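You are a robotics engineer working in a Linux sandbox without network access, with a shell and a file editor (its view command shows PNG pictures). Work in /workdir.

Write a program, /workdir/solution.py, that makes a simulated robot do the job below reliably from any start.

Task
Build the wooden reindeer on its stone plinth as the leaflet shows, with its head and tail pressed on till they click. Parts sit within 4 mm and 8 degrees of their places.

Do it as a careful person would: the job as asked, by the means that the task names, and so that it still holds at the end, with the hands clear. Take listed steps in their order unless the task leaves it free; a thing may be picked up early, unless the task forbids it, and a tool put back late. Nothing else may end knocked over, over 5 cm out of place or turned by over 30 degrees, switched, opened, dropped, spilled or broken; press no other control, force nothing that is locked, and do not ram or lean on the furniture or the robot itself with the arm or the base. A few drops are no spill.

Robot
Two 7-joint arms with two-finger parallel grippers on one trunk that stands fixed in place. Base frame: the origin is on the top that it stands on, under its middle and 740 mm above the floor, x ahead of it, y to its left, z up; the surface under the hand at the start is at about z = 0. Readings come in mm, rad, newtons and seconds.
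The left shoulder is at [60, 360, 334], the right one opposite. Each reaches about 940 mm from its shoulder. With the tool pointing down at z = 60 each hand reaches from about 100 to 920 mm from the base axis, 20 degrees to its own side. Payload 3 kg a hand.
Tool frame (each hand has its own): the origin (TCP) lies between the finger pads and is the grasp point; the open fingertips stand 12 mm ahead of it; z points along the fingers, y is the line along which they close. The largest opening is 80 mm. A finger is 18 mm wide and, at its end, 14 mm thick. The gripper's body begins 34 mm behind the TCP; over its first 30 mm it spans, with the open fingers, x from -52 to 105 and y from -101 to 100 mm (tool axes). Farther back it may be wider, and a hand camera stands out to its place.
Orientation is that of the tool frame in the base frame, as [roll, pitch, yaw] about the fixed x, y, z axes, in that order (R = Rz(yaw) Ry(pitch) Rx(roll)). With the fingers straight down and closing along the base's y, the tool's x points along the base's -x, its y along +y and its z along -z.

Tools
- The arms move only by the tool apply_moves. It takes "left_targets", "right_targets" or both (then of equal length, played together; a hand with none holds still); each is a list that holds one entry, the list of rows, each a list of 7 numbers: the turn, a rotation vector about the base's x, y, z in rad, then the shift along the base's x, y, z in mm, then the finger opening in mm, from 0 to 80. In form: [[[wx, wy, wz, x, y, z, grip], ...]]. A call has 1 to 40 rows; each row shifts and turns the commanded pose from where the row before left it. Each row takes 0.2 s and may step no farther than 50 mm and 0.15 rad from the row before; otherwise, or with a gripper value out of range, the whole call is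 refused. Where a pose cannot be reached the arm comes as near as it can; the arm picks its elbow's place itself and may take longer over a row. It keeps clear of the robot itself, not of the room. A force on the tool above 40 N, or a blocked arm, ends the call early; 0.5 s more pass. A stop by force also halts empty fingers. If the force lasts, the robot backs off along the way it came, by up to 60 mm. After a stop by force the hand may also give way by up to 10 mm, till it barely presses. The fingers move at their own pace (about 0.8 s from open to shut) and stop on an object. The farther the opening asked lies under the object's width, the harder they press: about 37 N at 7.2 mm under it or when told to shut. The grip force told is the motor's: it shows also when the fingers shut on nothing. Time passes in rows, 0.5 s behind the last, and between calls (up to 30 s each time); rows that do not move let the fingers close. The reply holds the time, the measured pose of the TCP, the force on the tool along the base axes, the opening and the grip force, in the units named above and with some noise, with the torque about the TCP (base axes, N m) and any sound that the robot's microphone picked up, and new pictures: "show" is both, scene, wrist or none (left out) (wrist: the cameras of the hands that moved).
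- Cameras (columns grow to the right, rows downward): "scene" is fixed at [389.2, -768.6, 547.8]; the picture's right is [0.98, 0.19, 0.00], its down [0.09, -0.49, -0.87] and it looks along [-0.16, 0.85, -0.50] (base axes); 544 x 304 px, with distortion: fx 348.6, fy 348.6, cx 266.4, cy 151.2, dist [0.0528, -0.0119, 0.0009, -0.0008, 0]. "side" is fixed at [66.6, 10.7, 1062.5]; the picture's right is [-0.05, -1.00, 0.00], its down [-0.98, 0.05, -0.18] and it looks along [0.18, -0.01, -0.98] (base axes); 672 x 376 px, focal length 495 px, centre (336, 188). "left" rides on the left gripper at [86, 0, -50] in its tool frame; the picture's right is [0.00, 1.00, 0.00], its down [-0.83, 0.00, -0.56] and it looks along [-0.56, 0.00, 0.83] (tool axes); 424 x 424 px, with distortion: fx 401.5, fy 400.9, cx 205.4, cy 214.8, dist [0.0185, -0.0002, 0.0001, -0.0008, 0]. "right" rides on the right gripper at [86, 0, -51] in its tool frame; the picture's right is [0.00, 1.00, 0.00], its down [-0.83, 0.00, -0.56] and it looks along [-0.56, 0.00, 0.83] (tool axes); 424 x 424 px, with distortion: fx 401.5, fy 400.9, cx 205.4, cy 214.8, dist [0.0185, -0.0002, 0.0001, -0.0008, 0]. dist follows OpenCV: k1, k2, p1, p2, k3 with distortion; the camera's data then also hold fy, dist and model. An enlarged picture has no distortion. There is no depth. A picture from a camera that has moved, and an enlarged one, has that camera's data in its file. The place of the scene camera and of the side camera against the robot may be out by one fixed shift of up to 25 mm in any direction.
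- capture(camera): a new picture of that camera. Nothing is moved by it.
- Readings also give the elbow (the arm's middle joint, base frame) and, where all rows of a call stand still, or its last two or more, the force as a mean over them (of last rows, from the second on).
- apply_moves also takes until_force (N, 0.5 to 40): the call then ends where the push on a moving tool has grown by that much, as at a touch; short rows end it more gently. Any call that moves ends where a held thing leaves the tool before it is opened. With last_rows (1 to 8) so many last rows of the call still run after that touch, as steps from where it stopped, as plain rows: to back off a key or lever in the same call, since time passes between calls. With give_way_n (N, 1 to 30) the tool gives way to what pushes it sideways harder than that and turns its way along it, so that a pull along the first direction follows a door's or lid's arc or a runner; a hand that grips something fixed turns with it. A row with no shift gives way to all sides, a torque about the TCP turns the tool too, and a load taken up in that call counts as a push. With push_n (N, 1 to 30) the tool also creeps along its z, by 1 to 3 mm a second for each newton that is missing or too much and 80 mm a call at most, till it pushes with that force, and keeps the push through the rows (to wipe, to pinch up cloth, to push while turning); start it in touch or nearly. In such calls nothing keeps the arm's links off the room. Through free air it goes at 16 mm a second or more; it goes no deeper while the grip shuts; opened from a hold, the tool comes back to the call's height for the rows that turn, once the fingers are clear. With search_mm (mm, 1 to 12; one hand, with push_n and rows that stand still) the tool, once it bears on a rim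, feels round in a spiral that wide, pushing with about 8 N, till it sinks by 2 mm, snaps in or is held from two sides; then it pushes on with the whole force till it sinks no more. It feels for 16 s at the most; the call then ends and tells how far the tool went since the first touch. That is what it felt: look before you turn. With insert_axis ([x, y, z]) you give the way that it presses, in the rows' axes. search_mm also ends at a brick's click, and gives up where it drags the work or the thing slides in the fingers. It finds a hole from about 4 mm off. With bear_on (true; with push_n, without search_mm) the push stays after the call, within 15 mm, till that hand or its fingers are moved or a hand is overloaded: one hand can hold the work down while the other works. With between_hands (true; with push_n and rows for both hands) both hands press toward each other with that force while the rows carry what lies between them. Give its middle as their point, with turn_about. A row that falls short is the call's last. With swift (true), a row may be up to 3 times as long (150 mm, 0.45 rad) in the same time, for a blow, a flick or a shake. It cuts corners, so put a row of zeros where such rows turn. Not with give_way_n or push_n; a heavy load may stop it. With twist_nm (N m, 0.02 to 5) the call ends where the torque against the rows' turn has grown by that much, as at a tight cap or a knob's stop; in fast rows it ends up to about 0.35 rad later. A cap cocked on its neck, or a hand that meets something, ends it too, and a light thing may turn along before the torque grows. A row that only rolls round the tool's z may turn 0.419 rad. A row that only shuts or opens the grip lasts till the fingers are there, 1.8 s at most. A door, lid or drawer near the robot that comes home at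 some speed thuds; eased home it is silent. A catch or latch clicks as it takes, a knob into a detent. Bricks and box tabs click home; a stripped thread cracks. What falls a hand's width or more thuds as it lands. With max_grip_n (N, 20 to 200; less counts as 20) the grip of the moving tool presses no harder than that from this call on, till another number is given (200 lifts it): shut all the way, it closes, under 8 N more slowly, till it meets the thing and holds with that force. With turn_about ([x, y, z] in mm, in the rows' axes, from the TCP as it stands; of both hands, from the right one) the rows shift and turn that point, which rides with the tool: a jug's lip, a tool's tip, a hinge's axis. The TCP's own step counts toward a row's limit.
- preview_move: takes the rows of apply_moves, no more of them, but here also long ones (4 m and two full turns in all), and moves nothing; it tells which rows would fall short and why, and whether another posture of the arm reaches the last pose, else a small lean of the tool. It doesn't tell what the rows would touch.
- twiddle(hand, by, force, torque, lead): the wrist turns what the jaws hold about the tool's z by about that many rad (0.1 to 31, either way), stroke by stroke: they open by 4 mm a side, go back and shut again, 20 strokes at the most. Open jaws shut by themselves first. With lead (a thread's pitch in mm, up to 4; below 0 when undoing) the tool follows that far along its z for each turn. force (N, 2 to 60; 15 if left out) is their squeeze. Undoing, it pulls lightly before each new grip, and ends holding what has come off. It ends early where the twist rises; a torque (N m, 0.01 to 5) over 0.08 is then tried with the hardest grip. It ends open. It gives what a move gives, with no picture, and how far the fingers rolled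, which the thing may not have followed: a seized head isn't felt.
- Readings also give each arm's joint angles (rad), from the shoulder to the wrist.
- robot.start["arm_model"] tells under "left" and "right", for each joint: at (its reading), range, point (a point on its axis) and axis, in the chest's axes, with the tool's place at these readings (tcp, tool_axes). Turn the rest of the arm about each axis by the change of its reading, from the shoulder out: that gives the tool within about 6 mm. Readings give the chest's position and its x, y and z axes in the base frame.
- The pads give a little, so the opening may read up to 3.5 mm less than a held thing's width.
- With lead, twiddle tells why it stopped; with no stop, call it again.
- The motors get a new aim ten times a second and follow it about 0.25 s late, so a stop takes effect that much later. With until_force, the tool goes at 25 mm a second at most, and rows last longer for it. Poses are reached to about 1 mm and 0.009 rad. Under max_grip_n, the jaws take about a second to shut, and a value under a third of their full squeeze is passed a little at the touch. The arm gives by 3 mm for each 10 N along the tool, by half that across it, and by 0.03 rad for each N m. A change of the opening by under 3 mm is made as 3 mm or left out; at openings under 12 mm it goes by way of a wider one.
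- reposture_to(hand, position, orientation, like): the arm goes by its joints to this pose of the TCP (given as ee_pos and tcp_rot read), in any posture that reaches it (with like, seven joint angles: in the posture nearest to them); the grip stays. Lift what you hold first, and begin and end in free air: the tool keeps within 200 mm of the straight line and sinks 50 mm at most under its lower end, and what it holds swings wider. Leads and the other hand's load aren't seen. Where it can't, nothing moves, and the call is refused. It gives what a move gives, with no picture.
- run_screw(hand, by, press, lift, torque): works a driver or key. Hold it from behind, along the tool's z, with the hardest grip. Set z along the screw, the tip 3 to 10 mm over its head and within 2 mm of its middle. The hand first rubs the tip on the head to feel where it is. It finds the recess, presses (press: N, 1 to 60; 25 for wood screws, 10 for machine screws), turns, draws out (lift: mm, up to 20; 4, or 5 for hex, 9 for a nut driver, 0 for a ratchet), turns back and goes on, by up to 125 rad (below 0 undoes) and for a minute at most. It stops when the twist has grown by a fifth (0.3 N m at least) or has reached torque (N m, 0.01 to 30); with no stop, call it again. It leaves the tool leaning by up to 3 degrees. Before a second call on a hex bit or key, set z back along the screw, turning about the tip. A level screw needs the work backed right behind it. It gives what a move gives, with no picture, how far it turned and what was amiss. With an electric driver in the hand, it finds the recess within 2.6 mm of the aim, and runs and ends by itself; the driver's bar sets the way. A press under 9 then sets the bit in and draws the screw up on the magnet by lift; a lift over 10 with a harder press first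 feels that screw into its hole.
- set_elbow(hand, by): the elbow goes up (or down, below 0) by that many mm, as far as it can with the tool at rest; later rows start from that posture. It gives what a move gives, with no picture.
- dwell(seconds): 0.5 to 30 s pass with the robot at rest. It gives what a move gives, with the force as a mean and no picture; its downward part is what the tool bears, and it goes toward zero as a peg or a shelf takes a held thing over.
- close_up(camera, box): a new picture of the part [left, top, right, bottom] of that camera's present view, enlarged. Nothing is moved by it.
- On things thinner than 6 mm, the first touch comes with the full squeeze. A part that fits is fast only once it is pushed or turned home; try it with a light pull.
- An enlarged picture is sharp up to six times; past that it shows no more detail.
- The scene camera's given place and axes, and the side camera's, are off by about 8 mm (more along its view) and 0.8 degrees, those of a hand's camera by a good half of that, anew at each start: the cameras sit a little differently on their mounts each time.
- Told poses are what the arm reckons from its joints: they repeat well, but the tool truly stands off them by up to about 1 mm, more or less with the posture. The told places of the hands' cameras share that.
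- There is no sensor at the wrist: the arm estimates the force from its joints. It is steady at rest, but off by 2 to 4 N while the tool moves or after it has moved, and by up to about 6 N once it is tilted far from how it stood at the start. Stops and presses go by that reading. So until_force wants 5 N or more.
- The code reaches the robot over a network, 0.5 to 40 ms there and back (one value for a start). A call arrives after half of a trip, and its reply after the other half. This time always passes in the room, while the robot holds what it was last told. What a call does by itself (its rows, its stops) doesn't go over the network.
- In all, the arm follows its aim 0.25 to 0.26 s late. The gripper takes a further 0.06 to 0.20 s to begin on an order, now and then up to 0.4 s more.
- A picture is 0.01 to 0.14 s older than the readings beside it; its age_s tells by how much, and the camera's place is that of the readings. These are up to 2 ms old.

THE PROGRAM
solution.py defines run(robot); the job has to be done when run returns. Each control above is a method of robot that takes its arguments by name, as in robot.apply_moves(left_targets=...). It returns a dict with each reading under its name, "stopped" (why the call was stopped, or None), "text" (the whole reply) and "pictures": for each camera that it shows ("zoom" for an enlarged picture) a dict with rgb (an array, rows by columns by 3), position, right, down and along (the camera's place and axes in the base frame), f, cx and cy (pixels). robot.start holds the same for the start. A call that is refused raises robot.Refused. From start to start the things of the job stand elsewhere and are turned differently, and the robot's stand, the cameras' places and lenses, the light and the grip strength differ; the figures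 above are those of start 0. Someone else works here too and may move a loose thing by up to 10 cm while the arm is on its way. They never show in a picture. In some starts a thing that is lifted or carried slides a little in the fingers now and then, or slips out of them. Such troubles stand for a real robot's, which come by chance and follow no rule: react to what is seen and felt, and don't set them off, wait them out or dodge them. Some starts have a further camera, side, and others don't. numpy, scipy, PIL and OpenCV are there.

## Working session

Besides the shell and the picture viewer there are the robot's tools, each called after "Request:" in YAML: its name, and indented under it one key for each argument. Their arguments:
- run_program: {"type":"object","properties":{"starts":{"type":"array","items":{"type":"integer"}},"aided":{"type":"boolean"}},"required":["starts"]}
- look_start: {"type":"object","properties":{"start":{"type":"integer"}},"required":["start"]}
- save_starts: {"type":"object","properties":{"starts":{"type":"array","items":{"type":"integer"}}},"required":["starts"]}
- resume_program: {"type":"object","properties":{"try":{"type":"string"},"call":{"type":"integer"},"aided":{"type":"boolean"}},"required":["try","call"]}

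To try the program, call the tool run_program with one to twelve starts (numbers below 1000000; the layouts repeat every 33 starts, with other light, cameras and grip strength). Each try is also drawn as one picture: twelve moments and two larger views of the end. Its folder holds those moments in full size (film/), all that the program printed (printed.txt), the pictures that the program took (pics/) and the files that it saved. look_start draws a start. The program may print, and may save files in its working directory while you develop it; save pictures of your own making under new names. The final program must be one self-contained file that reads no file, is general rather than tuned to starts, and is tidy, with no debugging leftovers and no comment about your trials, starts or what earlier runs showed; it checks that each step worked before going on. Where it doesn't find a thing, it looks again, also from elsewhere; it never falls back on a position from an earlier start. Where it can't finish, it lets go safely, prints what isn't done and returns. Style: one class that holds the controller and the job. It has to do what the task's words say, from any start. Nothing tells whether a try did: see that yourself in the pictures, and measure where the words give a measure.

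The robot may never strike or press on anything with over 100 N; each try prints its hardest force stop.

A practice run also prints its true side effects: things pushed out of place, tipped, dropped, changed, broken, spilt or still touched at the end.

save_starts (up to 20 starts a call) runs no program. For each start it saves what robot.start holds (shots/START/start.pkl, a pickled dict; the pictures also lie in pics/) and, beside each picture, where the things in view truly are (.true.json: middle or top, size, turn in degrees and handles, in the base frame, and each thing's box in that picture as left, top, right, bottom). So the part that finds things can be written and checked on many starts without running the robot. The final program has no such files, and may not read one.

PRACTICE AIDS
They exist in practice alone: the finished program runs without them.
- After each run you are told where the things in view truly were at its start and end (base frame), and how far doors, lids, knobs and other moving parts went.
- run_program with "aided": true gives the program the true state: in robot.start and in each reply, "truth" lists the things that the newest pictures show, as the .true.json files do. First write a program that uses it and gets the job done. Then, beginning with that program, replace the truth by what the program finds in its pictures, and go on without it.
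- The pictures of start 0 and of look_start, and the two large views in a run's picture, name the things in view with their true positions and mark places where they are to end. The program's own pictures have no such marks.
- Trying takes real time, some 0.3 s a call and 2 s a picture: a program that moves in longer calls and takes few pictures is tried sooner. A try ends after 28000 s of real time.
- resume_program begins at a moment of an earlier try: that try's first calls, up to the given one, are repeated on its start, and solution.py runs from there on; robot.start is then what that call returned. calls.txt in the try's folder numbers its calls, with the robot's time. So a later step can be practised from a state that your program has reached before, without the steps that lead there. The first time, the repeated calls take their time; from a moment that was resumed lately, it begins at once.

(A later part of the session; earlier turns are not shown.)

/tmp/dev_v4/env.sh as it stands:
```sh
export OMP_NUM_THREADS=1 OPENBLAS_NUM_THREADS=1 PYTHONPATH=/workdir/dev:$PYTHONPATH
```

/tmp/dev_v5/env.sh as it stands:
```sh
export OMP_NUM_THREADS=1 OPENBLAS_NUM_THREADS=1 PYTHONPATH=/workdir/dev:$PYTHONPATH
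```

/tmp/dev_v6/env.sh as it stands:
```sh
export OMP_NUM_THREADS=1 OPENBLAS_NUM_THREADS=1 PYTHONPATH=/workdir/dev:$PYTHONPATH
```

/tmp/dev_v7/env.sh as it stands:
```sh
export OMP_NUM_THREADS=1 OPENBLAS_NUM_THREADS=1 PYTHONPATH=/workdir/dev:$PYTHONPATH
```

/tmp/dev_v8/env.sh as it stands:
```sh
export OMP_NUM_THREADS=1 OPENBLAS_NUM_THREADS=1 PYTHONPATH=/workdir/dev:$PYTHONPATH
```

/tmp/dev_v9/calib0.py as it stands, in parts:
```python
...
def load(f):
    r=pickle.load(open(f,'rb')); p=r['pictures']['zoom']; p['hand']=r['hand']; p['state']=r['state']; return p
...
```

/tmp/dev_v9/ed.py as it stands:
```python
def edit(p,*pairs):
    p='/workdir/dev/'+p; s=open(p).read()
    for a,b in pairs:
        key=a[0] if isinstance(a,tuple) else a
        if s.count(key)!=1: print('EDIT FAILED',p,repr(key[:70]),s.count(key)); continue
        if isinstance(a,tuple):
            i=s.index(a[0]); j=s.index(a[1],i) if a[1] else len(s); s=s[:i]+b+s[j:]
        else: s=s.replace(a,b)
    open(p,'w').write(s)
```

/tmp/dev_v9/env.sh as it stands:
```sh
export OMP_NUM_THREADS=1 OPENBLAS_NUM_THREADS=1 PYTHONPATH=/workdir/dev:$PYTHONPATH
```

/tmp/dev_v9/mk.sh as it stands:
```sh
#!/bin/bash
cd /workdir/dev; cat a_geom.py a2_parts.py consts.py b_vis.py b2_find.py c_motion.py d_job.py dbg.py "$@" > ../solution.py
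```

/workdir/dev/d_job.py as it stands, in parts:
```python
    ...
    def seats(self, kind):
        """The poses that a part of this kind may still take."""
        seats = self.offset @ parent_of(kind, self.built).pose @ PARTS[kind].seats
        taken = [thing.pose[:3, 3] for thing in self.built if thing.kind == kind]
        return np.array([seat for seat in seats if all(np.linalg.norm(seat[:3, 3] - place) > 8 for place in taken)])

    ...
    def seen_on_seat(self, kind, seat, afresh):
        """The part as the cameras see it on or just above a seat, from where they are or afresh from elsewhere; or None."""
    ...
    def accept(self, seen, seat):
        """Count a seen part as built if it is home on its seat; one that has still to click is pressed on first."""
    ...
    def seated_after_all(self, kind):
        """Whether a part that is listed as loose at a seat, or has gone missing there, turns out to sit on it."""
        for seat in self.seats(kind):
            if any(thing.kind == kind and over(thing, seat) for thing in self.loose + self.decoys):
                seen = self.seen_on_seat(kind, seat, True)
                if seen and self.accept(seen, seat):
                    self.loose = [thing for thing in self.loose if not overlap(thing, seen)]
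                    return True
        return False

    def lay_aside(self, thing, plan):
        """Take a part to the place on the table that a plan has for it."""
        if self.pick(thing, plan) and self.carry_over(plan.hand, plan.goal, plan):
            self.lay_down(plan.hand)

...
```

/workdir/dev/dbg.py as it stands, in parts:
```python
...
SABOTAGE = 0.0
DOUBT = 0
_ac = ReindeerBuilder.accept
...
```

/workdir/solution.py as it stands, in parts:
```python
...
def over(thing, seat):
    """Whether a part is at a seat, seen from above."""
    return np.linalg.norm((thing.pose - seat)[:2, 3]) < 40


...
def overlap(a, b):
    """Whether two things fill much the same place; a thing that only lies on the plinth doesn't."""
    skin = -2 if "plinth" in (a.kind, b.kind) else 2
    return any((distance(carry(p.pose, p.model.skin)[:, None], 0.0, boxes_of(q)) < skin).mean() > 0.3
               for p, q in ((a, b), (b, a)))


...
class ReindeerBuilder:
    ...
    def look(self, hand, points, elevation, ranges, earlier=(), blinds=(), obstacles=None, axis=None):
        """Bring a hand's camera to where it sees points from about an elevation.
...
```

Request:
run_program:
  starts: [401,430,441,455]

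```text
start 401: the program ran to its end; ended at 825 s after 520 calls; force stops 0; side effects: none; picture: runs/029_start401/film.png
truly, at the start (base frame, mm): stone plinth middle [320.0, 72.0, 11.0], turned 110.0 degrees; leg pair middle [138.0, 234.0, 8.0], turned 146.0 degrees; leg pair middle [259.0, 363.0, 53.0], turned -90.0 degrees; reindeer body middle [435.0, 352.0, 60.0], turned -164.0 degrees; red collar middle [128.0, -129.0, 16.0], turned 170.0 degrees; antler middle [297.0, -132.0, 44.0], turned -81.0 degrees; antler middle [306.0, -191.0, 44.0], turned -81.0 degrees; reindeer head middle [213.0, -234.0, 34.0], turned -81.0 degrees; white tail middle [370.0, -386.0, 8.0], turned -3.0 degrees; reindeer leaflet middle [625.0, 349.0, 133.0], turned -90.0 degrees; second reindeer parts board middle [296.0, -218.0, 13.0], turned -81.0 degrees; first reindeer parts board middle [344.0, 378.0, 9.0], turned -90.0 degrees
truly, at the end (base frame, mm): stone plinth middle [320.0, 72.0, 11.0], turned 110.0 degrees; leg pair middle [333.0, 34.0, 57.0], turned -70.0 degrees; leg pair middle [307.0, 110.0, 57.0], turned -71.0 degrees; reindeer body middle [320.0, 73.0, 134.0], turned -71.0 degrees; red collar middle [335.0, 32.0, 138.0], turned 170.0 degrees; antler middle [308.0, 25.0, 223.0], turned 109.0 degrees; antler middle [360.0, 44.0, 223.0], turned -71.0 degrees; reindeer head middle [340.0, 17.0, 181.0], turned -71.0 degrees; white tail middle [305.0, 118.0, 140.0], turned 80.0 degrees

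start 430: the program ran to its end; ended at 799 s after 497 calls; force stops 0; side effects: none; picture: runs/029_start430/film.png
truly, at the start (base frame, mm): stone plinth middle [408.0, -31.0, 11.0], turned 171.0 degrees; leg pair middle [267.0, 212.0, 53.0], turned -78.0 degrees; leg pair middle [252.0, 280.0, 53.0], turned -78.0 degrees; reindeer body middle [381.0, 320.0, 60.0], turned -163.0 degrees; red collar middle [311.0, -153.0, 17.0], turned -10.0 degrees; antler middle [380.0, -233.0, 44.0], turned -99.0 degrees; antler middle [371.0, -292.0, 44.0], turned -99.0 degrees; reindeer head middle [269.0, -303.0, 34.0], turned -99.0 degrees; white tail middle [341.0, -358.0, 26.0], turned -99.0 degrees; second reindeer parts board middle [353.0, -314.0, 13.0], turned -99.0 degrees; reindeer leaflet middle [615.0, 275.0, 133.0], turned -90.0 degrees
truly, at the end (base frame, mm): stone plinth middle [408.0, -31.0, 11.0], turned 171.0 degrees; leg pair middle [448.0, -38.0, 57.0], turned 171.0 degrees; leg pair middle [369.0, -26.0, 57.0], turned -9.0 degrees; reindeer body middle [409.0, -32.0, 134.0], turned 171.0 degrees; red collar middle [366.0, -26.0, 138.0], turned -115.0 degrees; antler middle [371.0, 2.0, 222.0], turned -9.0 degrees; antler middle [363.0, -53.0, 222.0], turned 170.0 degrees; reindeer head middle [350.0, -23.0, 180.0], turned 170.0 degrees; white tail middle [456.0, -40.0, 140.0], turned -150.0 degrees

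start 441: the program ran to its end; ended at 943 s after 578 calls; force stops 0; side effects: none; picture: runs/029_start441/film.png
truly, at the start (base frame, mm): stone plinth middle [388.0, -56.0, 11.0], turned -100.0 degrees; leg pair middle [256.0, 202.0, 53.0], turned -95.0 degrees; leg pair middle [105.0, 137.0, 8.0], turned 106.0 degrees; reindeer body middle [361.0, 144.0, 60.0], turned 37.0 degrees; red collar middle [154.0, -228.0, 6.0], turned -37.0 degrees; antler middle [366.0, -283.0, 44.0], turned -87.0 degrees; antler middle [368.0, -343.0, 44.0], turned -87.0 degrees; reindeer head middle [270.0, -374.0, 34.0], turned -87.0 degrees; white tail middle [352.0, -414.0, 26.0], turned -87.0 degrees; second reindeer parts board middle [355.0, -369.0, 13.0], turned -87.0 degrees; reindeer leaflet middle [617.0, 247.0, 133.0], turned -89.0 degrees
truly, at the end (base frame, mm): stone plinth middle [388.0, -56.0, 11.0], turned -100.0 degrees; leg pair middle [381.0, -96.0, 57.0], turned 80.0 degrees; leg pair middle [396.0, -16.0, 57.0], turned -101.0 degrees; reindeer body middle [389.0, -56.0, 134.0], turned -101.0 degrees; red collar middle [381.0, -98.0, 138.0], turned -5.0 degrees; antler middle [409.0, -101.0, 222.0], turned -100.0 degrees; antler middle [354.0, -91.0, 222.0], turned 80.0 degrees; reindeer head middle [378.0, -115.0, 180.0], turned -100.0 degrees; white tail middle [397.0, -9.0, 140.0], turned -50.0 degrees

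start 455: the program ran to its end; ended at 873 s after 550 calls; force stops 0; side effects: none; picture: runs/029_start455/film.png
truly, at the start (base frame, mm): stone plinth middle [323.0, -4.0, 11.0], turned 171.0 degrees; leg pair middle [220.0, 225.0, 53.0], turned -98.0 degrees; leg pair middle [230.0, 294.0, 53.0], turned -98.0 degrees; reindeer body middle [363.0, 311.0, 60.0], turned -5.0 degrees; red collar middle [220.0, -299.0, 24.0], turned 9.0 degrees; antler middle [364.0, -267.0, 44.0], turned -84.0 degrees; antler middle [370.0, -326.0, 44.0], turned -84.0 degrees; reindeer head middle [274.0, -363.0, 34.0], turned -84.0 degrees; white tail middle [359.0, -398.0, 26.0], turned -84.0 degrees; reindeer leaflet middle [620.0, 230.0, 133.0], turned -89.0 degrees; second reindeer parts board middle [359.0, -353.0, 13.0], turned -84.0 degrees
truly, at the end (base frame, mm): stone plinth middle [323.0, -4.0, 11.0], turned 171.0 degrees; leg pair middle [362.0, -11.0, 57.0], turned 171.0 degrees; leg pair middle [283.0, 2.0, 57.0], turned -9.0 degrees; reindeer body middle [323.0, -4.0, 134.0], turned 171.0 degrees; red collar middle [281.0, 2.0, 138.0], turned -61.0 degrees; antler middle [279.0, -26.0, 222.0], turned 171.0 degrees; antler middle [287.0, 29.0, 222.0], turned -9.0 degrees; reindeer head middle [265.0, 5.0, 180.0], turned 171.0 degrees; white tail middle [371.0, -12.0, 140.0], turned -42.0 degrees
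```

```bash
cd /workdir && . dev/env.sh && for d in runs/029*; do echo == $d; grep -E "seen_on_seat|doubt|accept|after_all|FAILED|FALSE|STOP" $d/trace.txt | grep -v "route\|travel" | sed -E 's/\s+/ /g' | cut -c1-120; done | head -150
```

```text
== runs/029_start401
90 seen_on_seat: seen agree [0.86] n 2 off [-0.2 -0.2 -0.2 0.3 -0.7 0.4] 
 SABOTAGE doubt leg 1 [-0.1 -0.2 -0.3 0.1 -0.8 0.3]
99 seen_on_seat: seen AFRESH agree [0.79] n 2 off [-0.1 -0.1 -0.4 0.3 1.2 0.4] 
 SABOTAGE doubt leg 2 [-0.1 0.2 -0.6 0.1 -0.1 0. ]
99 fit_part: leg FALSE (16s)
104 seen_on_seat: seen AFRESH agree [0.79] n 2 off [-0.1 0. -0.4 -0.4 0.6 -0.3] 
104 seated_after_all: AFTER ALL True 
151 seen_on_seat: seen agree [0.83] n 2 off [ 0.4 -0.1 -0. -0.2 0.2 -0.1] 
 SABOTAGE doubt leg 1 [ 0.3 0. 0. -0.1 0.1 -0.1]
157 seen_on_seat: seen AFRESH agree [0.79] n 2 off [ 0.2 0. -0. -1.4 -0.3 -0.8] 
202 seen_on_seat: seen agree [0.72] n 2 off [-0. 0.2 -0.3 -0.1 -0. 0.3] 
 SABOTAGE doubt body 1 [-0. 0.2 -0.3 0.2 0.4 0.3]
208 seen_on_seat: seen AFRESH agree [0.78] n 2 off [ 0.1 0.5 -0.4 0.8 1.1 -0.7] 
 SABOTAGE doubt body 2 [ 0.2 0.6 -0.5 1.2 -0.2 -0.2]
208 fit_part: body FALSE (14s)
212 seen_on_seat: NONE AFRESH agree [0.45] n 2 off [-0.6 1.8 -0.1 0.5 0.4 -0.2] 
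216 seen_on_seat: seen AFRESH agree [0.80] n 2 off [-0. 0.3 -0.1 1. 0.5 0.1] 
216 seated_after_all: AFTER ALL True 
267 seen_on_seat: seen agree [0.73] n 2 off [ 0.3 0.4 -0.5 -1. 0.5 -0.6] 
 SABOTAGE doubt collar 1 [ 0.4 0.3 -0.6 -1. -0. -0.2]
273 seen_on_seat: seen AFRESH agree [0.81] n 2 off [-0.1 -1.4 2.4 0.4 0.3 0.2] 
326 seen_on_seat: seen agree [0.76] n 2 off [ 0. 0.4 -0.1 0.3 0.3 0.8] 
 SABOTAGE doubt head 1 [ 0. 0.6 -0.3 -0.3 0. 0.6]
333 seen_on_seat: seen AFRESH agree [0.68] n 2 off [-0.2 0.6 -0.1 1.2 0.8 0.6] 
 SABOTAGE doubt head 2 [-0.4 0.6 -0.7 -0.2 -0.1 0.5]
333 fit_part: head FALSE (16s)
337 seen_on_seat: seen AFRESH agree [0.70] n 2 off [-0.3 0.7 -0.1 1.5 -0.2 0.2] 
337 seated_after_all: AFTER ALL True 
391 seen_on_seat: seen agree [0.62] n 2 off [-1.3 3.8 0. 0.9 0.3 -0.1] 
 SABOTAGE doubt antler 1 [-0.5 3. -0. 0.5 0.1 0.3]
397 seen_on_seat: seen AFRESH agree [0.57] n 2 off [-1.3 3.9 -0. 1. 0.5 -0.5] 
453 seen_on_seat: seen agree [0.66] n 2 off [ 1.1 -4.3 0.5 -1.6 -0.4 0.2] 
 SABOTAGE doubt antler 1 [ 1.1 -2.6 0.4 -0.3 -0.5 0.4]
459 seen_on_seat: seen AFRESH agree [0.53] n 2 off [ 1.4 -4.3 0.5 -1.5 -0.3 -0.6] 
 SABOTAGE doubt antler 2 [ 1.6 -2.5 -0. -0.2 -0.2 0.1]
459 fit_part: antler FALSE (24s)
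463 seen_on_seat: seen AFRESH agree [0.63] n 2 off [ 0.5 -3.1 0.2 1.7 -0.1 -0.4] 
463 seated_after_all: AFTER ALL True 
513 seen_on_seat: seen agree [0.72] n 2 off [ 1. 0.2 1.8 -0. 0.4 0.1] 
 SABOTAGE doubt tail 1 [ 1. 0.2 2. -0.1 -0. -0. ]
519 seen_on_seat: seen AFRESH agree [0.80] n 2 off [ 0.2 -0.6 2.4 0.7 -0.3 -0. ] 
== runs/029_start430
86 seen_on_seat: seen agree [0.87] n 2 off [-0.2 -0. 0.4 0.1 -0.3 0.4] 
 SABOTAGE doubt leg 1 [-0.2 -0. 0.4 -0. -0.1 0.2]
94 seen_on_seat: seen AFRESH agree [0.78] n 2 off [-0.3 0. 0. 1.5 -0.4 0.4] 
 SABOTAGE doubt leg 2 [-0.1 -0.1 0.2 -0. -0.2 -0.3]
94 fit_part: leg FALSE (17s)
100 seen_on_seat: seen AFRESH agree [0.82] n 2 off [-0. -0.1 0.1 0.6 -0.7 0.4] 
100 seated_after_all: AFTER ALL True 
149 seen_on_seat: seen agree [0.85] n 2 off [ 0. 0. -0.1 0.3 -0.5 0.4] 
 SABOTAGE doubt leg 1 [ 0. -0.1 -0.1 -0.3 0. 0. ]
159 seen_on_seat: seen AFRESH agree [0.80] n 2 off [ 0.1 -0.1 -0.4 0.2 -0.4 0.1] 
200 seen_on_seat: seen agree [0.82] n 2 off [-0. 0.1 -0.1 0.6 -0.1 -0. ] 
 SABOTAGE doubt body 1 [-0. 0.1 -0. 0.4 -0.4 0.1]
205 seen_on_seat: seen AFRESH agree [0.84] n 2 off [ 0. 0. -0.2 1.5 0.2 0.1] 
 SABOTAGE doubt body 2 [ 0.1 0. 0. 0.7 -0.9 0.1]
205 fit_part: body FALSE (14s)
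209 seen_on_seat: seen AFRESH agree [0.84] n 2 off [ 0. 0.1 -0.1 1.6 -0.5 0.5] 
209 seated_after_all: AFTER ALL True 
254 seen_on_seat: seen agree [0.83] n 2 off [-1.8 -0.7 -2.6 -0.2 -0.3 0.5] 
 SABOTAGE doubt collar 1 [-1.7 -0.8 -2.6 0.1 0.5 0.1]
262 seen_on_seat: seen AFRESH agree [0.83] n 2 off [-0.5 -0.8 0.1 -0.6 -0.7 1.3] 
322 seen_on_seat: seen agree [0.79] n 2 off [-0.5 -0.3 -0.1 0. 0.2 0.2] 
 SABOTAGE doubt head 1 [-0.4 -0.5 -0.2 -0.2 0.3 -0.1]
327 seen_on_seat: seen AFRESH agree [0.75] n 2 off [-0.5 -0. -0.6 0.4 -0.8 -0.1] 
 SABOTAGE doubt head 2 [-0.6 0. -0.7 -0.3 0.4 -0.5]
327 fit_part: head FALSE (15s)
331 seen_on_seat: seen AFRESH agree [0.75] n 2 off [-0. 0.2 -0.6 1.4 -0.4 0.4] 
331 seated_after_all: AFTER ALL True 
383 seen_on_seat: seen agree [0.73] n 2 off [-3.2 0.2 -0.4 0.5 0.4 0.3] 
 SABOTAGE doubt antler 1 [-3.2 -0.2 -0.4 0.2 0.4 0.4]
389 seen_on_seat: seen AFRESH agree [0.70] n 2 off [-3.4 0.3 -0.6 1.5 0.8 0.3] 
432 seen_on_seat: seen agree [0.65] n 2 off [ 3.4 -0.8 0.6 -0.1 -0.5 0.4] 
 SABOTAGE doubt antler 1 [ 3.3 -0.8 0.6 -0. -0.4 0.4]
438 seen_on_seat: seen AFRESH agree [0.69] n 2 off [ 3.4 -0.7 -0.1 0.9 -0.9 0.7] 
 SABOTAGE doubt antler 2 [ 3.1 -1. -0.3 -0.1 -0.4 0.4]
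438 fit_part: antler FALSE (22s)
442 seen_on_seat: seen AFRESH agree [0.71] n 2 off [ 3. -0.1 -0.1 1.6 -0.7 0.9] 
442 seated_after_all: AFTER ALL True 
490 seen_on_seat: seen agree [0.79] n 2 off [-0.4 -0.3 -0.3 0.3 0.2 0.3] 
 SABOTAGE doubt tail 1 [-0.2 -0.3 -0.3 0.1 0. 0.1]
496 seen_on_seat: seen AFRESH agree [0.84] n 2 off [-0.1 -0.1 0.8 -0.2 0.6 0.5] 
== runs/029_start441
70 fit_part: leg FALSE (10s)
115 seen_on_seat: seen agree [0.85] n 2 off [ 0.1 0. -0.5 0.7 0.3 0.6] 
 SABOTAGE doubt leg 1 [ 0. 0.2 -0.5 0.1 0.2 0.1]
125 seen_on_seat: seen AFRESH agree [0.81] n 2 off [ 0.1 -0.2 -0.2 0.9 1.2 0.7] 
 SABOTAGE doubt leg 2 [-0.3 0.1 0.2 -0.1 0.3 -0.2]
125 fit_part: leg FALSE (66s)
130 seen_on_seat: seen AFRESH agree [0.82] n 2 off [-0.3 -0.2 0.3 -0.2 1.4 -0.3] 
130 seated_after_all: AFTER ALL True 
174 seen_on_seat: seen agree [0.82] n 2 off [ 0.1 -0.1 -0. 0.1 0.4 0.3] 
 SABOTAGE doubt leg 1 [ 0.1 -0.1 -0.1 -0. -0.5 -0.2]
182 seen_on_seat: seen AFRESH agree [0.82] n 2 off [ 0.2 0.2 0.4 -0.5 -0. 0.3] 
229 seen_on_seat: seen agree [0.74] n 2 off [-0.1 0.3 0.2 0.2 0.2 0. ] 
 SABOTAGE doubt body 1 [-0. 0.2 -0.8 0.2 -0.1 0.1]
236 seen_on_seat: seen AFRESH agree [0.75] n 2 off [-0.1 0.2 0.1 -0. 1.5 -0.1] 
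 SABOTAGE doubt body 2 [-0. 0.1 -0.9 0.9 0.1 0.3]
236 fit_part: body FALSE (15s)
241 seen_on_seat: NONE AFRESH agree [0.46] n 2 off [ 0.1 0.7 -0.5 -0.7 0.1 -0.8] 
245 seen_on_seat: seen AFRESH agree [0.76] n 2 off [-0.1 0. -0.7 0.8 0.8 -0.3] 
245 seated_after_all: AFTER ALL True 
297 seen_on_seat: seen agree [0.81] n 2 off [ 0.2 -1.2 1.6 0.5 -0.7 0.1] 
 SABOTAGE doubt collar 1 [ 0.2 -1.2 1.6 0.5 -0.2 -0. ]
303 seen_on_seat: seen AFRESH agree [0.83] n 2 off [-0.8 -1. -3. -0.8 -1.4 -0.2] 
354 seen_on_seat: seen agree [0.76] n 2 off [ 0.1 -0.1 0.4 0.5 0.1 -0.1] 
 SABOTAGE doubt head 1 [ 0.2 -0.1 0.1 -0.2 -0.2 -0.1]
359 seen_on_seat: seen AFRESH agree [0.71] n 2 off [ 0.2 -0. 0.4 -0.2 -1. -1.5] 
 SABOTAGE doubt head 2 [ 0.1 -0. -0.2 0.2 0.5 1. ]
359 fit_part: head FALSE (16s)
363 seen_on_seat: seen AFRESH agree [0.71] n 2 off [ 0.3 0.2 0.8 1.9 0. -0.5] 
363 seated_after_all: AFTER ALL True 
 STOP 383 apply_moves stopped in row 5 (right hand): the held thing left the tool; the commanded pose is now the measure
383 fit_part: antler FALSE (14s)
431 slide_home: FAILED 
452 seen_on_seat: seen agree [0.66] n 2 off [0.9 3. 0.1 0.6 0.6 0.1] 
 SABOTAGE doubt antler 1 [ 1.2 3.1 -0. 0.5 0.1 0.3]
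459 seen_on_seat: seen AFRESH agree [0.64] n 2 off [0.7 3.1 0. 1.5 0.9 1.5] 
504 seen_on_seat: seen agree [0.63] n 2 off [-0.7 -3.9 -0.2 -0.4 0.4 0.9] 
 SABOTAGE doubt antler 1 [-0.6 -3.6 -0.5 -0.3 0.3 0.5]
511 seen_on_seat: seen AFRESH agree [0.64] n 2 off [-0.8 -3.3 0.5 -0.8 0.5 0.1] 
 SABOTAGE doubt antler 2 [-0.3 -3.1 0.1 -0.2 0.2 0.3]
511 fit_part: antler FALSE (22s)
515 seen_on_seat: seen AFRESH agree [0.64] n 2 off [-1.3 -2.8 1.1 1.7 0.2 -0.4] 
515 seated_after_all: AFTER ALL True 
568 seen_on_seat: seen agree [0.68] n 2 off [ 0.3 -1. 0.2 0.1 0.3 0.3] 
 SABOTAGE doubt tail 1 [ 0.3 -1. 0.4 0.1 -0.1 0. ]
577 seen_on_seat: seen AFRESH agree [0.83] n 2 off [-0.3 0.1 -2.6 0.2 0.6 -0.1] (4s)
== runs/029_start455
95 seen_on_seat: seen agree [0.89] n 2 off [-0. -0.2 -0.1 0.7 -0.3 0.4] 
 SABOTAGE doubt leg 1 [-0.1 -0.2 -0. 0.5 0.1 0.2]
104 seen_on_seat: seen AFRESH agree [0.81] n 2 off [-0.2 -0.4 -0.1 -0.9 0.6 -0.2] 
 SABOTAGE doubt leg 2 [-0.1 -0.1 -0.2 0.6 0.1 -0.2]
104 fit_part: leg FALSE (17s)
108 seen_on_seat: seen AFRESH agree [0.81] n 2 off [-0. 0. -0.2 0.9 -0. -0.6] 
108 seated_after_all: AFTER ALL True 
153 slide_home: FAILED 
173 seen_on_seat: seen agree [0.85] n 2 off [ 0.1 -0.2 -0. -0.2 -0.1 -0.2] 
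 SABOTAGE doubt leg 1 [ 0. -0.1 -0. -0.1 0.2 -0.2]
179 seen_on_seat: seen AFRESH agree [0.83] n 2 off [ 0. -0.4 -0.4 -0.2 0.2 -0.7] 
225 seen_on_seat: seen agree [0.79] n 2 off [-0.2 0.1 0.1 0.2 -0.5 -0.2] 
 SABOTAGE doubt body 1 [-0.2 0.1 -0. 0.6 -0.1 0.2]
232 seen_on_seat: seen AFRESH agree [0.84] n 2 off [-0.2 0.1 0. 0.4 -1.2 0.2] 
 SABOTAGE doubt body 2 [-0.3 0.1 0. 0.3 -0.1 0. ]
232 fit_part: body FALSE (16s)
236 seen_on_seat: seen AFRESH agree [0.84] n 2 off [-0.1 0.2 0.2 1.5 -0.2 -0.2] 
236 seated_after_all: AFTER ALL True 
283 seen_on_seat: seen agree [0.84] n 2 off [-0.3 -0.8 -1. 0.1 -0.1 -0.1] 
 SABOTAGE doubt collar 1 [-0.3 -0.7 -0.9 -0.1 -0.3 -0. ]
```

```bash
cd /workdir/dev && . ./env.sh && python - <<'E'
from ed import edit
edit('d_job.py',
(('        for seat in self.seats(kind):\n            if any(thing.kind == kind and over','    def lay_aside(self'),
'''        listed = [thing for thing in self.loose + self.decoys if thing.kind == kind]
        looks = [(self.seen_on_seat(kind, seat, True), seat) for seat in self.seats(kind)
                 if any(over(thing, seat) for thing in listed)]
        seen, seat = max(looks, key=lambda look: look[0].match if look[0] else 0, default=(None, None))
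        if not (seen and self.accept(seen, seat)):
            return False
        self.loose = [thing for thing in self.loose if not overlap(thing, seen)]
        return True

'''))
E
sed -n '/def seen_on_seat/,/def touch/p;/def accept/,/def lay_aside/p;/def fit_part/,/def attempt/p' d_job.py; cd /workdir; ./dev/mk.sh && sed -i 's/^DOUBT = 0/DOUBT = 1/' solution.py && python -c "import solution"; rm -rf /tmp/dev_v10; cp -r dev /tmp/dev_v10
```

```text
    def seen_on_seat(self, kind, seat, afresh):
        """The part as the cameras see it on or just above a seat, from where they are or afresh from elsewhere; or None."""
        starts = on_seat(kind, seat)
        if afresh:
            self.loose.append(starts[0])
            hand = self.handiest(seat[:3, 3], 400)[0]
            self.make_way(hand)
            points = carry(seat, MODELS[kind].corners[::4])
            views = self.views_of(hand, points, 35, 250, 2 * MODELS[kind].radius + 70, self.built)
            self.loose.pop()
        else:
            views = [self.close_view(hand, starts[0], shifted(seat, 10 * Z)) for hand in HANDS]
        best = best_fit(views, starts, self.built)
        return best if best.match > (0.5 if afresh else 0.55) else None

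    def touch(self, point, stroke, obstacles):
    def accept(self, seen, seat):
        """Count a seen part as built if it is home on its seat; one that has still to click is pressed on first."""
        part, seat = PARTS[seen.kind], inverse(self.offset) @ seat
        error = twist_between(self.parent_shift(seen) @ seat, seen.pose)
        turned_by = np.degrees(np.linalg.norm(error[:2] if len(part.twins) > 2 else error[:3]))
        if turned_by > 7 or np.linalg.norm(error[3:5]) > 3:
            return False
        for _ in range(2 * part.clicks):
            if not self.clicked:
                self.thumb(make_thing(seen.kind, seen.pose))
                seen.pose, error[5] = shifted(seen.pose, -error[5] * Z), 0
        if error[5] < 3:
            self.built.append(make_thing(seen.kind, seat @ frame(axes=spin(error[2] * Z))))
        return error[5] < 3

    def confirm(self, released, plan):
        """See that a part that has left the hand sits on its seat, if need be by a second look. If not, list it as loose."""
        seat, seen = self.goal_of(released.kind, plan) @ inverse(plan.twin), None
        for afresh in (False, True) if over(released, seat) else ():
            seen = self.seen_on_seat(released.kind, seat, afresh) or seen
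            if seen and self.accept(seen, seat):
                return True
        self.loose.append(make_thing(seen.kind, seen.pose) if seen else fallen(released))
        return False

    def seated_after_all(self, kind):
        """Whether a part that is listed as loose at a seat, or has gone missing there, turns out to sit on it."""
        listed = [thing for thing in self.loose + self.decoys if thing.kind == kind]
        looks = [(self.seen_on_seat(kind, seat, True), seat) for seat in self.seats(kind)
                 if any(over(thing, seat) for thing in listed)]
        seen, seat = max(looks, key=lambda look: look[0].match if look[0] else 0, default=(None, None))
        if not (seen and self.accept(seen, seat)):
            return False
        self.loose = [thing for thing in self.loose if not overlap(thing, seen)]
        return True

    def lay_aside(self, thing, plan):
    def fit_part(self, kind):
        """One attempt to bring a part of this kind to its seat, or nearer to it. True if it sits there afterwards."""
        self.offset = np.eye(4)
        if self.seated_after_all(kind):
            return True
        thing = self.locate(kind)
        if thing is None:
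            return False
        plan = self.best_plan(thing)
        if plan is None:
            self.make_room(thing)
        elif not plan.final:
            self.lay_aside(thing, plan)
        elif self.pick(thing, plan) and (self.insert(plan.hand, plan) or not self.holding(plan.hand)):
            return self.confirm(self.let_go(plan.hand), plan)
        return False

    def attempt(self, kind):
```

Request:
run_program:
  starts: [464,476,481]

```text
start 464: the program ran to its end; ended at 921 s after 534 calls; force stops 0; side effects: none; picture: runs/030_start464/film.png
truly, at the start (base frame, mm): stone plinth middle [371.0, -29.0, 11.0], turned -127.0 degrees; leg pair middle [261.0, 187.0, 53.0], turned -90.0 degrees; leg pair middle [133.0, 164.0, 8.0], turned -54.0 degrees; reindeer body middle [322.0, 305.0, 60.0], turned -17.0 degrees; red collar middle [141.0, -233.0, 17.0], turned 52.0 degrees; antler middle [304.0, -235.0, 44.0], turned -93.0 degrees; antler middle [301.0, -295.0, 44.0], turned -93.0 degrees; reindeer head middle [201.0, -317.0, 34.0], turned -93.0 degrees; white tail middle [339.0, -489.0, 8.0], turned -17.0 degrees; second reindeer parts board middle [286.0, -319.0, 13.0], turned -93.0 degrees; reindeer leaflet middle [621.0, 233.0, 133.0], turned -91.0 degrees
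truly, at the end (base frame, mm): stone plinth middle [371.0, -29.0, 11.0], turned -127.0 degrees; leg pair middle [348.0, -61.0, 57.0], turned -127.0 degrees; leg pair middle [395.0, 4.0, 57.0], turned -127.0 degrees; reindeer body middle [372.0, -29.0, 134.0], turned -126.0 degrees; red collar middle [347.0, -63.0, 138.0], turned -23.0 degrees; antler middle [325.0, -45.0, 222.0], turned 53.0 degrees; antler middle [370.0, -78.0, 222.0], turned -127.0 degrees; reindeer head middle [337.0, -76.0, 180.0], turned -127.0 degrees; white tail middle [400.0, 10.0, 141.0], turned 46.0 degrees
The tail was pressed on firmly, but no click was heard.

start 476: the program ran to its end; ended at 860 s after 563 calls; force stops 0; side effects: none; picture: runs/030_start476/film.png
truly, at the start (base frame, mm): stone plinth middle [346.0, -59.0, 11.0], turned 9.0 degrees; leg pair middle [137.0, 132.0, 8.0], turned -103.0 degrees; leg pair middle [269.0, 288.0, 53.0], turned -86.0 degrees; reindeer body middle [391.0, 228.0, 60.0], turned -139.0 degrees; red collar middle [151.0, -246.0, 6.0], turned -10.0 degrees; antler middle [363.0, -259.0, 44.0], turned -85.0 degrees; antler middle [368.0, -319.0, 44.0], turned -85.0 degrees; reindeer head middle [271.0, -354.0, 34.0], turned -85.0 degrees; white tail middle [355.0, -391.0, 26.0], turned -85.0 degrees; second reindeer parts board middle [356.0, -345.0, 13.0], turned -85.0 degrees; reindeer leaflet middle [618.0, 210.0, 133.0], turned -89.0 degrees
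truly, at the end (base frame, mm): stone plinth middle [347.0, -59.0, 11.0], turned 9.0 degrees; leg pair middle [386.0, -53.0, 57.0], turned 8.0 degrees; leg pair middle [307.0, -65.0, 57.0], turned 9.0 degrees; reindeer body middle [347.0, -59.0, 134.0], turned 8.0 degrees; red collar middle [390.0, -53.0, 138.0], turned -48.0 degrees; antler middle [384.0, -26.0, 222.0], turned 8.0 degrees; antler middle [392.0, -81.0, 222.0], turned -172.0 degrees; reindeer head middle [406.0, -51.0, 180.0], turned 8.0 degrees; white tail middle [299.0, -65.0, 140.0], turned 48.0 degrees

start 481: the program ran to its end; ended at 834 s after 544 calls; force stops 0; side effects: none; picture: runs/030_start481/film.png
truly, at the start (base frame, mm): stone plinth middle [412.0, 199.0, 11.0], turned 105.0 degrees; leg pair middle [244.0, 415.0, 53.0], turned -85.0 degrees; leg pair middle [237.0, 484.0, 53.0], turned -85.0 degrees; reindeer body middle [307.0, 542.0, 60.0], turned 0.0 degrees; red collar middle [151.0, -83.0, 6.0], turned 57.0 degrees; antler middle [364.0, -2.0, 44.0], turned -89.0 degrees; antler middle [365.0, -62.0, 44.0], turned -89.0 degrees; reindeer head middle [266.0, -90.0, 34.0], turned -89.0 degrees; white tail middle [347.0, -132.0, 26.0], turned -89.0 degrees; reindeer leaflet middle [615.0, 433.0, 133.0], turned -88.0 degrees; first reindeer parts board middle [320.0, 507.0, 9.0], turned -85.0 degrees; second reindeer parts board middle [351.0, -87.0, 13.0], turned -89.0 degrees
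truly, at the end (base frame, mm): stone plinth middle [412.0, 199.0, 11.0], turned 105.0 degrees; leg pair middle [402.0, 237.0, 57.0], turned -75.0 degrees; leg pair middle [423.0, 160.0, 57.0], turned 104.0 degrees; reindeer body middle [413.0, 198.0, 134.0], turned -76.0 degrees; red collar middle [423.0, 157.0, 138.0], turned -179.0 degrees; antler middle [450.0, 166.0, 222.0], turned -76.0 degrees; antler middle [396.0, 152.0, 222.0], turned 104.0 degrees; reindeer head middle [427.0, 141.0, 180.0], turned -76.0 degrees; white tail middle [401.0, 245.0, 140.0], turned -110.0 degrees
```

```bash
cd /workdir && . dev/env.sh && for d in runs/030*; do echo == $d; grep -E "NONE|accept|after_all|FAILED|STOP|Error|ENDED" $d/trace.txt | grep -v "route\|travel" | sed -E 's/\s+/ /g' | cut -c1-120; done | head -60
```

```text
== runs/030_start464
185 seated_after_all: AFTER ALL True 
295 seated_after_all: AFTER ALL True 
411 seen_on_seat: NONE AFRESH agree [0.08] n 2 off [ -6.9 2. -18.6 3. -0.8 -0.7] 
415 seated_after_all: AFTER ALL True 
497 look: FAILED (30s)
497 watch: FAILED 1 (30s)
533 seated_after_all: AFTER ALL True 
== runs/030_start476
116 slide_home: FAILED 
205 seated_after_all: AFTER ALL True 
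313 seated_after_all: AFTER ALL True 
434 seen_on_seat: NONE AFRESH agree [0.14] n 2 off [-2.7 2.5 -6.7 2.5 -2.1 2.9] 
434 seated_after_all: AFTER ALL True 
562 seated_after_all: AFTER ALL True 
== runs/030_start481
108 seated_after_all: AFTER ALL True 
 STOP 183 apply_moves stopped in row 5 (left hand): the held thing left the tool; the commanded pose is now the measured
244 seen_on_seat: NONE AFRESH agree [0.44] n 2 off [ 0.2 -1.5 -0. 1.4 -0.8 0.4] 
249 seated_after_all: AFTER ALL True (3s)
373 seated_after_all: AFTER ALL True 
478 seen_on_seat: NONE AFRESH agree [0.48] n 2 off [ 0.7 -3.5 0. -1.1 -1. 0.1] 
482 seated_after_all: AFTER ALL True 
```

```bash
cd /workdir && . dev/env.sh && awk '/DONE antler/{n++} n>=2' runs/030_start464/trace.txt | grep -v "route\|travel" | sed -E 's/\s+/ /g' | cut -c1-260 | head -60; python - <<'E'
import pickle,numpy as np
log=pickle.load(open('/workdir/runs/030_start464/log.pkl','rb'))
for i in range(500,len(log)):
    n,k,r=log[i]
    if n in('close_up','preview_move') or isinstance(r,str): continue
    h='left' if 'left_targets' in k or k.get('hand')=='left' else 'right'
    rows=np.array(k.get(h+'_targets',[[[0]*7]]))[0]
    print(i,n[:5],h[0],len(rows),rows[:,3:6].sum(0).round(1),k.get('until_force'),r[h+'_ee_pos'],r[h+'_contact_force'],r[h+'_finger_gap'],(r['stopped'] or '')[:30],[ (x,r[x]) for x in r if 'sound' in x or 'hear' in x])
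E
```

```text
467 fit_part: DONE antler mid [366.9 -78.4 222.7] rel [-2. 8.5 32. ] yaw -0.0 tilt 0.0 t=786
 (30s)
472 inspect: True right tail mid [ 338.2 -487.7 8.4] [ 330.6 -485.4 8.8] yaw 96.0 tilt 93.1 agree [0.81] 
472 best_plan: right cost 4.0 w 17 hold [ 7.6 0. 14.9] slant 48 45 goal [399.1 9.4 132.2] yaw 53.5 tilt 0.1 q [-0.28 0.52 -0.1 2.36 -0.02 1.1 -0.07] [ 0.74 0.61 0.13 1.68 -0.11 1.64 -3.15] (7s)
477 come_near: True right last apply_moves dq [ 0.01 0. -0.01 -0. 0. -0. -0.01] 
485 pick: True gap 15.2 force [ 2.8 -1.6 1. ] shift [0.24 1.03 0.59] agree [0.80] 
490 watch: ok 0 [-0.04 0.34 -0.17 2.43 0.99 1.76 -1.03] (12s)
494 measure: True agree [0.71] n 2 inhand [ 0.5 0. -0.1 -1.1 0.9 -1.4] off [-0.3 -0.5 0.2 -1. -0.5 40.6] base [-0.2 -0.1 0.1 2.7 0.8 -0.5] 
497 look: FAILED (30s)
497 watch: FAILED 1 (30s)
497 measure: True agree [0.75] n 2 inhand [ 0.6 -0.3 -0.1 -1.3 0.6 -1.2] off [-0.6 0.1 0.1 0.1 -0.5 21.1] base [-0.2 -0.1 0.1 2.7 1. -0.6] 
502 measure: True agree [0.69] n 2 inhand [ 0.7 -0.3 -0.1 -1.4 0.6 -1.2] off [ 0. -0.2 0.2 -0. -0.4 13.4] base [-0.2 0.1 0. 2.8 1.3 -0.5] 
506 align: h 1.2 off [ 0.1 0.3 0.2 -0. -0.3 12.8] 
507 lower: True [17 7 1] F [ 2.4 -0.8 3.1] gap 15.2 off [-0. 0.3 0.3 0.6 -0. 2. ] 
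516 press: clicked False [-0. -0.4 0.3 4.2 5. 1.1] 
520 seen_on_seat: seen agree [0.78] n 2 off [ 0.1 0.1 -1.2 -0.7 -0.7 1. ] 
 SABOTAGE doubt tail 1 [-0. 0.1 -1. -0.4 -0.4 1.2]
528 seen_on_seat: seen AFRESH agree [0.84] n 2 off [ 0.3 -0.3 0.9 -0.9 -0.5 2.5] 
 SABOTAGE doubt tail 2 [ 0.3 -0.3 0.9 -0.2 -0.2 1.2]
528 fit_part: tail FALSE (56s)
533 seen_on_seat: seen AFRESH agree [0.83] n 2 off [-0.1 -0.1 1.4 1.9 0.7 2.1] 
533 touch: None 
533 thumb: THUMB 
533 touch: None 
533 thumb: THUMB 
533 seated_after_all: AFTER ALL True 
533 fit_part: DONE tail mid [399.1 9.4 140.2] rel [-48. -0. 40.] yaw 1.6 tilt 0.0 t=918
 
real 1015 cpu 304 mem 360
500 apply r 2 [ 0.1  0.4 -0.4] None [405.0, 15.7, 158.8] [2.1, -0.4, 2.4] 15.2  []
503 apply r 2 [ 0.1  0.4 -0.2] None [405.3, 16.7, 158.9] [1.8, -0.4, 2.4] 15.2  []
504 apply r 2 [-0.2 -0.5 -0.3] None [405.0, 15.4, 158.7] [1.6, -0.3, 2.5] 15.2  []
505 apply r 2 [ 0.1  0.6 -0.1] None [404.9, 16.7, 158.9] [1.8, -0.9, 2.4] 15.2  []
506 apply r 2 [ 0.2 -0.5 -0.3] None [405.2, 15.8, 158.1] [1.9, -0.6, 2.2] 15.2  []
507 apply r 17 [  0.   0. -17.] 7 [405.8, 16.1, 147.3] [2.4, -0.8, 3.1] 15.2 stopped in row 15 (right hand) []
508 apply r 2 [ 0.  0. -2.] 36.0 [405.7, 16.2, 147.2] [3.0, -1.3, 7.1] 15.2  []
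509 apply r 2 [ 0.  0. -2.] 32.0 [406.1, 16.6, 147.0] [2.7, -0.7, 12.3] 15.2  []
510 apply r 2 [ 0.  0. -2.] 26.799999999999997 [406.8, 17.3, 146.8] [2.9, -0.5, 17.0] 15.2  []
511 apply r 2 [ 0.  0. -2.] 22.1 [407.1, 17.5, 146.8] [2.6, 0.0, 19.7] 15.2  []
512 apply r 2 [ 0.  0. -2.] 19.400000000000002 [407.1, 18.1, 146.7] [3.2, 0.2, 24.5] 15.2  []
513 apply r 2 [ 0.  0. -2.] 14.600000000000001 [407.8, 18.7, 146.3] [3.6, 0.2, 29.2] 15.2  []
514 apply r 2 [ 0.  0. -2.] 9.900000000000002 [408.4, 19.7, 146.3] [4.3, 0.3, 33.7] 15.2  []
515 apply r 2 [ 0.  0. -2.] 5.399999999999999 [409.0, 20.6, 146.1] [4.2, 1.3, 38.1] 15.2  []
516 apply r 1 [ 3.5  4.9 14.8] None [409.1, 21.1, 146.5] [1.7, -1.4, 4.3] 15.2  []
517 apply r 1 [0. 0. 0.] None [408.9, 21.5, 146.6] [1.5, -0.7, 4.0] 25.0  []
518 apply r 8 [18.9 25.3 32.1] None [427.5, 46.5, 177.4] [1.8, -1.2, 0.2] 25.0  []
521 repos r 1 [0 0 0] None [419.3, 33.9, 229.5] [2.1, -0.3, 0.1] 25.0  []
522 repos r 1 [0 0 0] None [516.9, -155.3, 423.1] [1.3, 0.6, -0.6] 25.0  []
523 repos r 1 [0 0 0] None [461.9, -359.7, 570.7] [1.3, -0.1, -1.5] 25.0  []
524 repos l 1 [0 0 0] None [431.2, 120.0, 258.5] [-0.7, -1.4, -0.4] 14.0  []
526 repos l 1 [0 0 0] None [472.8, 57.1, 307.4] [-1.1, -1.0, 0.6] 14.0  []
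527 repos l 1 [0 0 0] None [505.0, -37.4, 257.4] [0.2, -0.4, 1.3] 14.0  []
529 repos l 1 [0 0 0] None [501.7, -38.5, 258.9] [0.7, -0.7, 0.9] 14.0  []
531 repos l 1 [0 0 0] None [483.8, -47.2, 298.0] [1.1, -0.3, 0.0] 14.0  []
532 repos l 1 [0 0 0] None [428.4, 119.3, 258.1] [0.2, -0.7, 1.8] 14.0  []
534 repos l 1 [0 0 0] None [461.3, 360.1, 571.1] [-2.3, -2.0, -0.3] 14.0  []
```

```bash
cd /workdir && . dev/env.sh && grep -n "click" dev/c_motion.py; sed -n '/    def note(/,/    def jaws/p' dev/c_motion.py | head -80; grep -h "press:\|thumb:" runs/0[12]*/trace.txt | awk '{print $2,$3,$4}' | sort | uniq -c; grep -l "no click" runs/*/printed.txt
```

```text
22:        self.clicked = self.bumped = False
54:        self.clicked |= any(sound in str(self.state.get("heard")) for sound in ("snap", "click"))
      3 press: clicked False
    108 press: clicked True
      6 thumb: THUMB 
      1 thumb: THUMB (3s)
      1 thumb: THUMB (4s)
runs/030_start464/printed.txt
```

```bash
cd /workdir && . dev/env.sh && cat > /tmp/presses.py <<'E'
import pickle,numpy as np,glob,sys
from scipy.spatial.transform import Rotation as R
np.set_printoptions(suppress=True,precision=1)
for d in sorted(sum([glob.glob('/workdir/runs/%s*/log.pkl'%p) for p in sys.argv[1:]],[])):
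    log=pickle.load(open(d,'rb')); seq=[]; out=[]
    for i,(n,k,r) in enumerate(log):
        isp=False
        if n=='apply_moves' and not isinstance(r,str):
            h='left' if 'left_targets' in k else 'right'
            rows=np.array(k[h+'_targets'])[0]
            isp=abs(rows[:,5].sum()+2)<1e-6 and k.get('until_force')
        if isp: seq.append((i,h))
        elif seq:
            i0,h=seq[0]; i1=seq[-1][0]; a=log[i0-1][2]; b=log[i1][2]
            z=R.from_euler('xyz',a[h+'_tcp_rot']).as_matrix()[:,2]
            back=-z[:2]/(np.linalg.norm(z[:2])+1e-9)
            drift=np.subtract(b[h+'_ee_pos'],a[h+'_ee_pos']); f=np.subtract(b[h+'_contact_force'],a[h+'_contact_force'])
            fmax=max(log[j][2][h+'_contact_force'][2] for j,_ in seq)-a[h+'_contact_force'][2]
            out.append('%s g%.0f sl%.0f n%d back%.1f side%.1f dz%.1f Fl%.0f Fz%.0f %s'%(h[0],a[h+'_finger_gap'],np.degrees(np.arccos(-z[2])),len(seq),drift[:2]@back,np.cross(np.r_[back,0],drift)[2],drift[2],np.linalg.norm(f[:2]),fmax,'ok' if any(log[j][2].get('heard') for j,_ in seq) else 'NO'))
            seq=[]
    print(d.split('/')[-2][:12],' | '.join(out))
E
python /tmp/presses.py 024 026 027 029 030
```

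```text
024_start261 l g68 sl1 n4 back-0.7 side-0.1 dz-2.7 Fl0 Fz11 ok | r g15 sl61 n2 back0.5 side-0.3 dz-1.1 Fl1 Fz8 ok
024_start266 l g68 sl29 n5 back0.2 side-0.4 dz-4.7 Fl1 Fz14 ok | r g15 sl45 n5 back2.8 side-0.0 dz-2.4 Fl1 Fz18 ok
024_start269 l g68 sl2 n6 back0.1 side-0.6 dz-5.7 Fl0 Fz15 ok | r g15 sl45 n4 back0.9 side0.2 dz-1.5 Fl2 Fz15 ok
024_start272 l g34 sl15 n6 back1.0 side1.0 dz-5.6 Fl1 Fz14 ok | l g15 sl74 n2 back0.4 side0.2 dz-1.2 Fl1 Fz10 ok
024_start285 r g34 sl46 n4 back0.7 side0.1 dz-4.2 Fl1 Fz10 ok | r g15 sl17 n4 back0.8 side-0.3 dz-1.7 Fl3 Fz18 ok
024_start293 l g68 sl16 n6 back0.4 side-0.3 dz-6.8 Fl2 Fz15 ok | l g15 sl16 n5 back0.9 side-0.7 dz-1.8 Fl3 Fz20 ok
026_start313 l g34 sl14 n4 back0.4 side-0.7 dz-4.1 Fl1 Fz8 ok | l g15 sl60 n4 back0.8 side-0.2 dz-2.5 Fl1 Fz20 ok
026_start346 l g68 sl1 n7 back-0.5 side-1.4 dz-6.8 Fl1 Fz18 ok
027_start294 l g68 sl1 n9 back-0.5 side-1.8 dz-7.8 Fl1 Fz22 ok | r g15 sl60 n9 back1.0 side0.4 dz-5.2 Fl2 Fz30 NO | r g0 sl0 n6 back0.0 side1.6 dz-1.8 Fl2 Fz22 ok
027_start299 l g68 sl30 n4 back-0.1 side-0.3 dz-4.3 Fl2 Fz10 ok | r g15 sl43 n4 back1.5 side-0.3 dz-1.2 Fl1 Fz16 ok
027_start302 l g68 sl15 n5 back0.3 side-0.4 dz-5.3 Fl2 Fz9 ok | r g15 sl44 n7 back3.3 side0.8 dz-0.8 Fl3 Fz31 NO | r g0 sl0 n3 back-0.5 side-0.7 dz-1.6 Fl2 Fz12 ok
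027_start309 l g68 sl14 n5 back0.3 side-0.7 dz-4.3 Fl0 Fz13 ok | r g15 sl48 n6 back3.7 side0.6 dz-1.0 Fl1 Fz27 ok
027_start333 l g68 sl14 n4 back0.3 side0.2 dz-3.9 Fl1 Fz7 ok | r g16 sl90 n3 back-0.1 side0.2 dz-1.7 Fl2 Fz16 ok
027_start379 l g34 sl14 n6 back0.8 side0.3 dz-7.1 Fl0 Fz16 ok | l g15 sl76 n3 back0.1 side-0.2 dz-1.4 Fl3 Fz18 ok
029_start401 l g68 sl14 n5 back0.4 side-0.3 dz-5.7 Fl1 Fz11 ok | r g15 sl45 n2 back-0.2 side-0.1 dz-1.3 Fl1 Fz7 ok
029_start430 l g68 sl15 n7 back1.7 side0.4 dz-7.1 Fl2 Fz16 ok | l g16 sl2 n6 back-1.1 side-1.6 dz-2.0 Fl2 Fz20 ok
029_start441 l g68 sl15 n5 back0.2 side-0.5 dz-4.7 Fl3 Fz10 ok
029_start455 l g68 sl15 n7 back1.2 side0.2 dz-7.4 Fl1 Fz20 ok | r g16 sl17 n4 back1.9 side-0.5 dz-1.8 Fl2 Fz16 ok
030_start464 l g68 sl29 n7 back0.8 side-0.6 dz-6.7 Fl1 Fz19 ok | r g15 sl45 n8 back5.5 side0.2 dz-1.2 Fl3 Fz35 NO
030_start476 l g68 sl16 n6 back-0.5 side-0.2 dz-5.5 Fl3 Fz14 ok | r g15 sl30 n5 back0.8 side-0.9 dz-3.1 Fl2 Fz18 ok
030_start481 l g34 sl29 n6 back1.0 side0.6 dz-6.6 Fl3 Fz15 ok | l g15 sl15 n2 back-0.0 side-0.1 dz-1.3 Fl1 Fz6 ok
```

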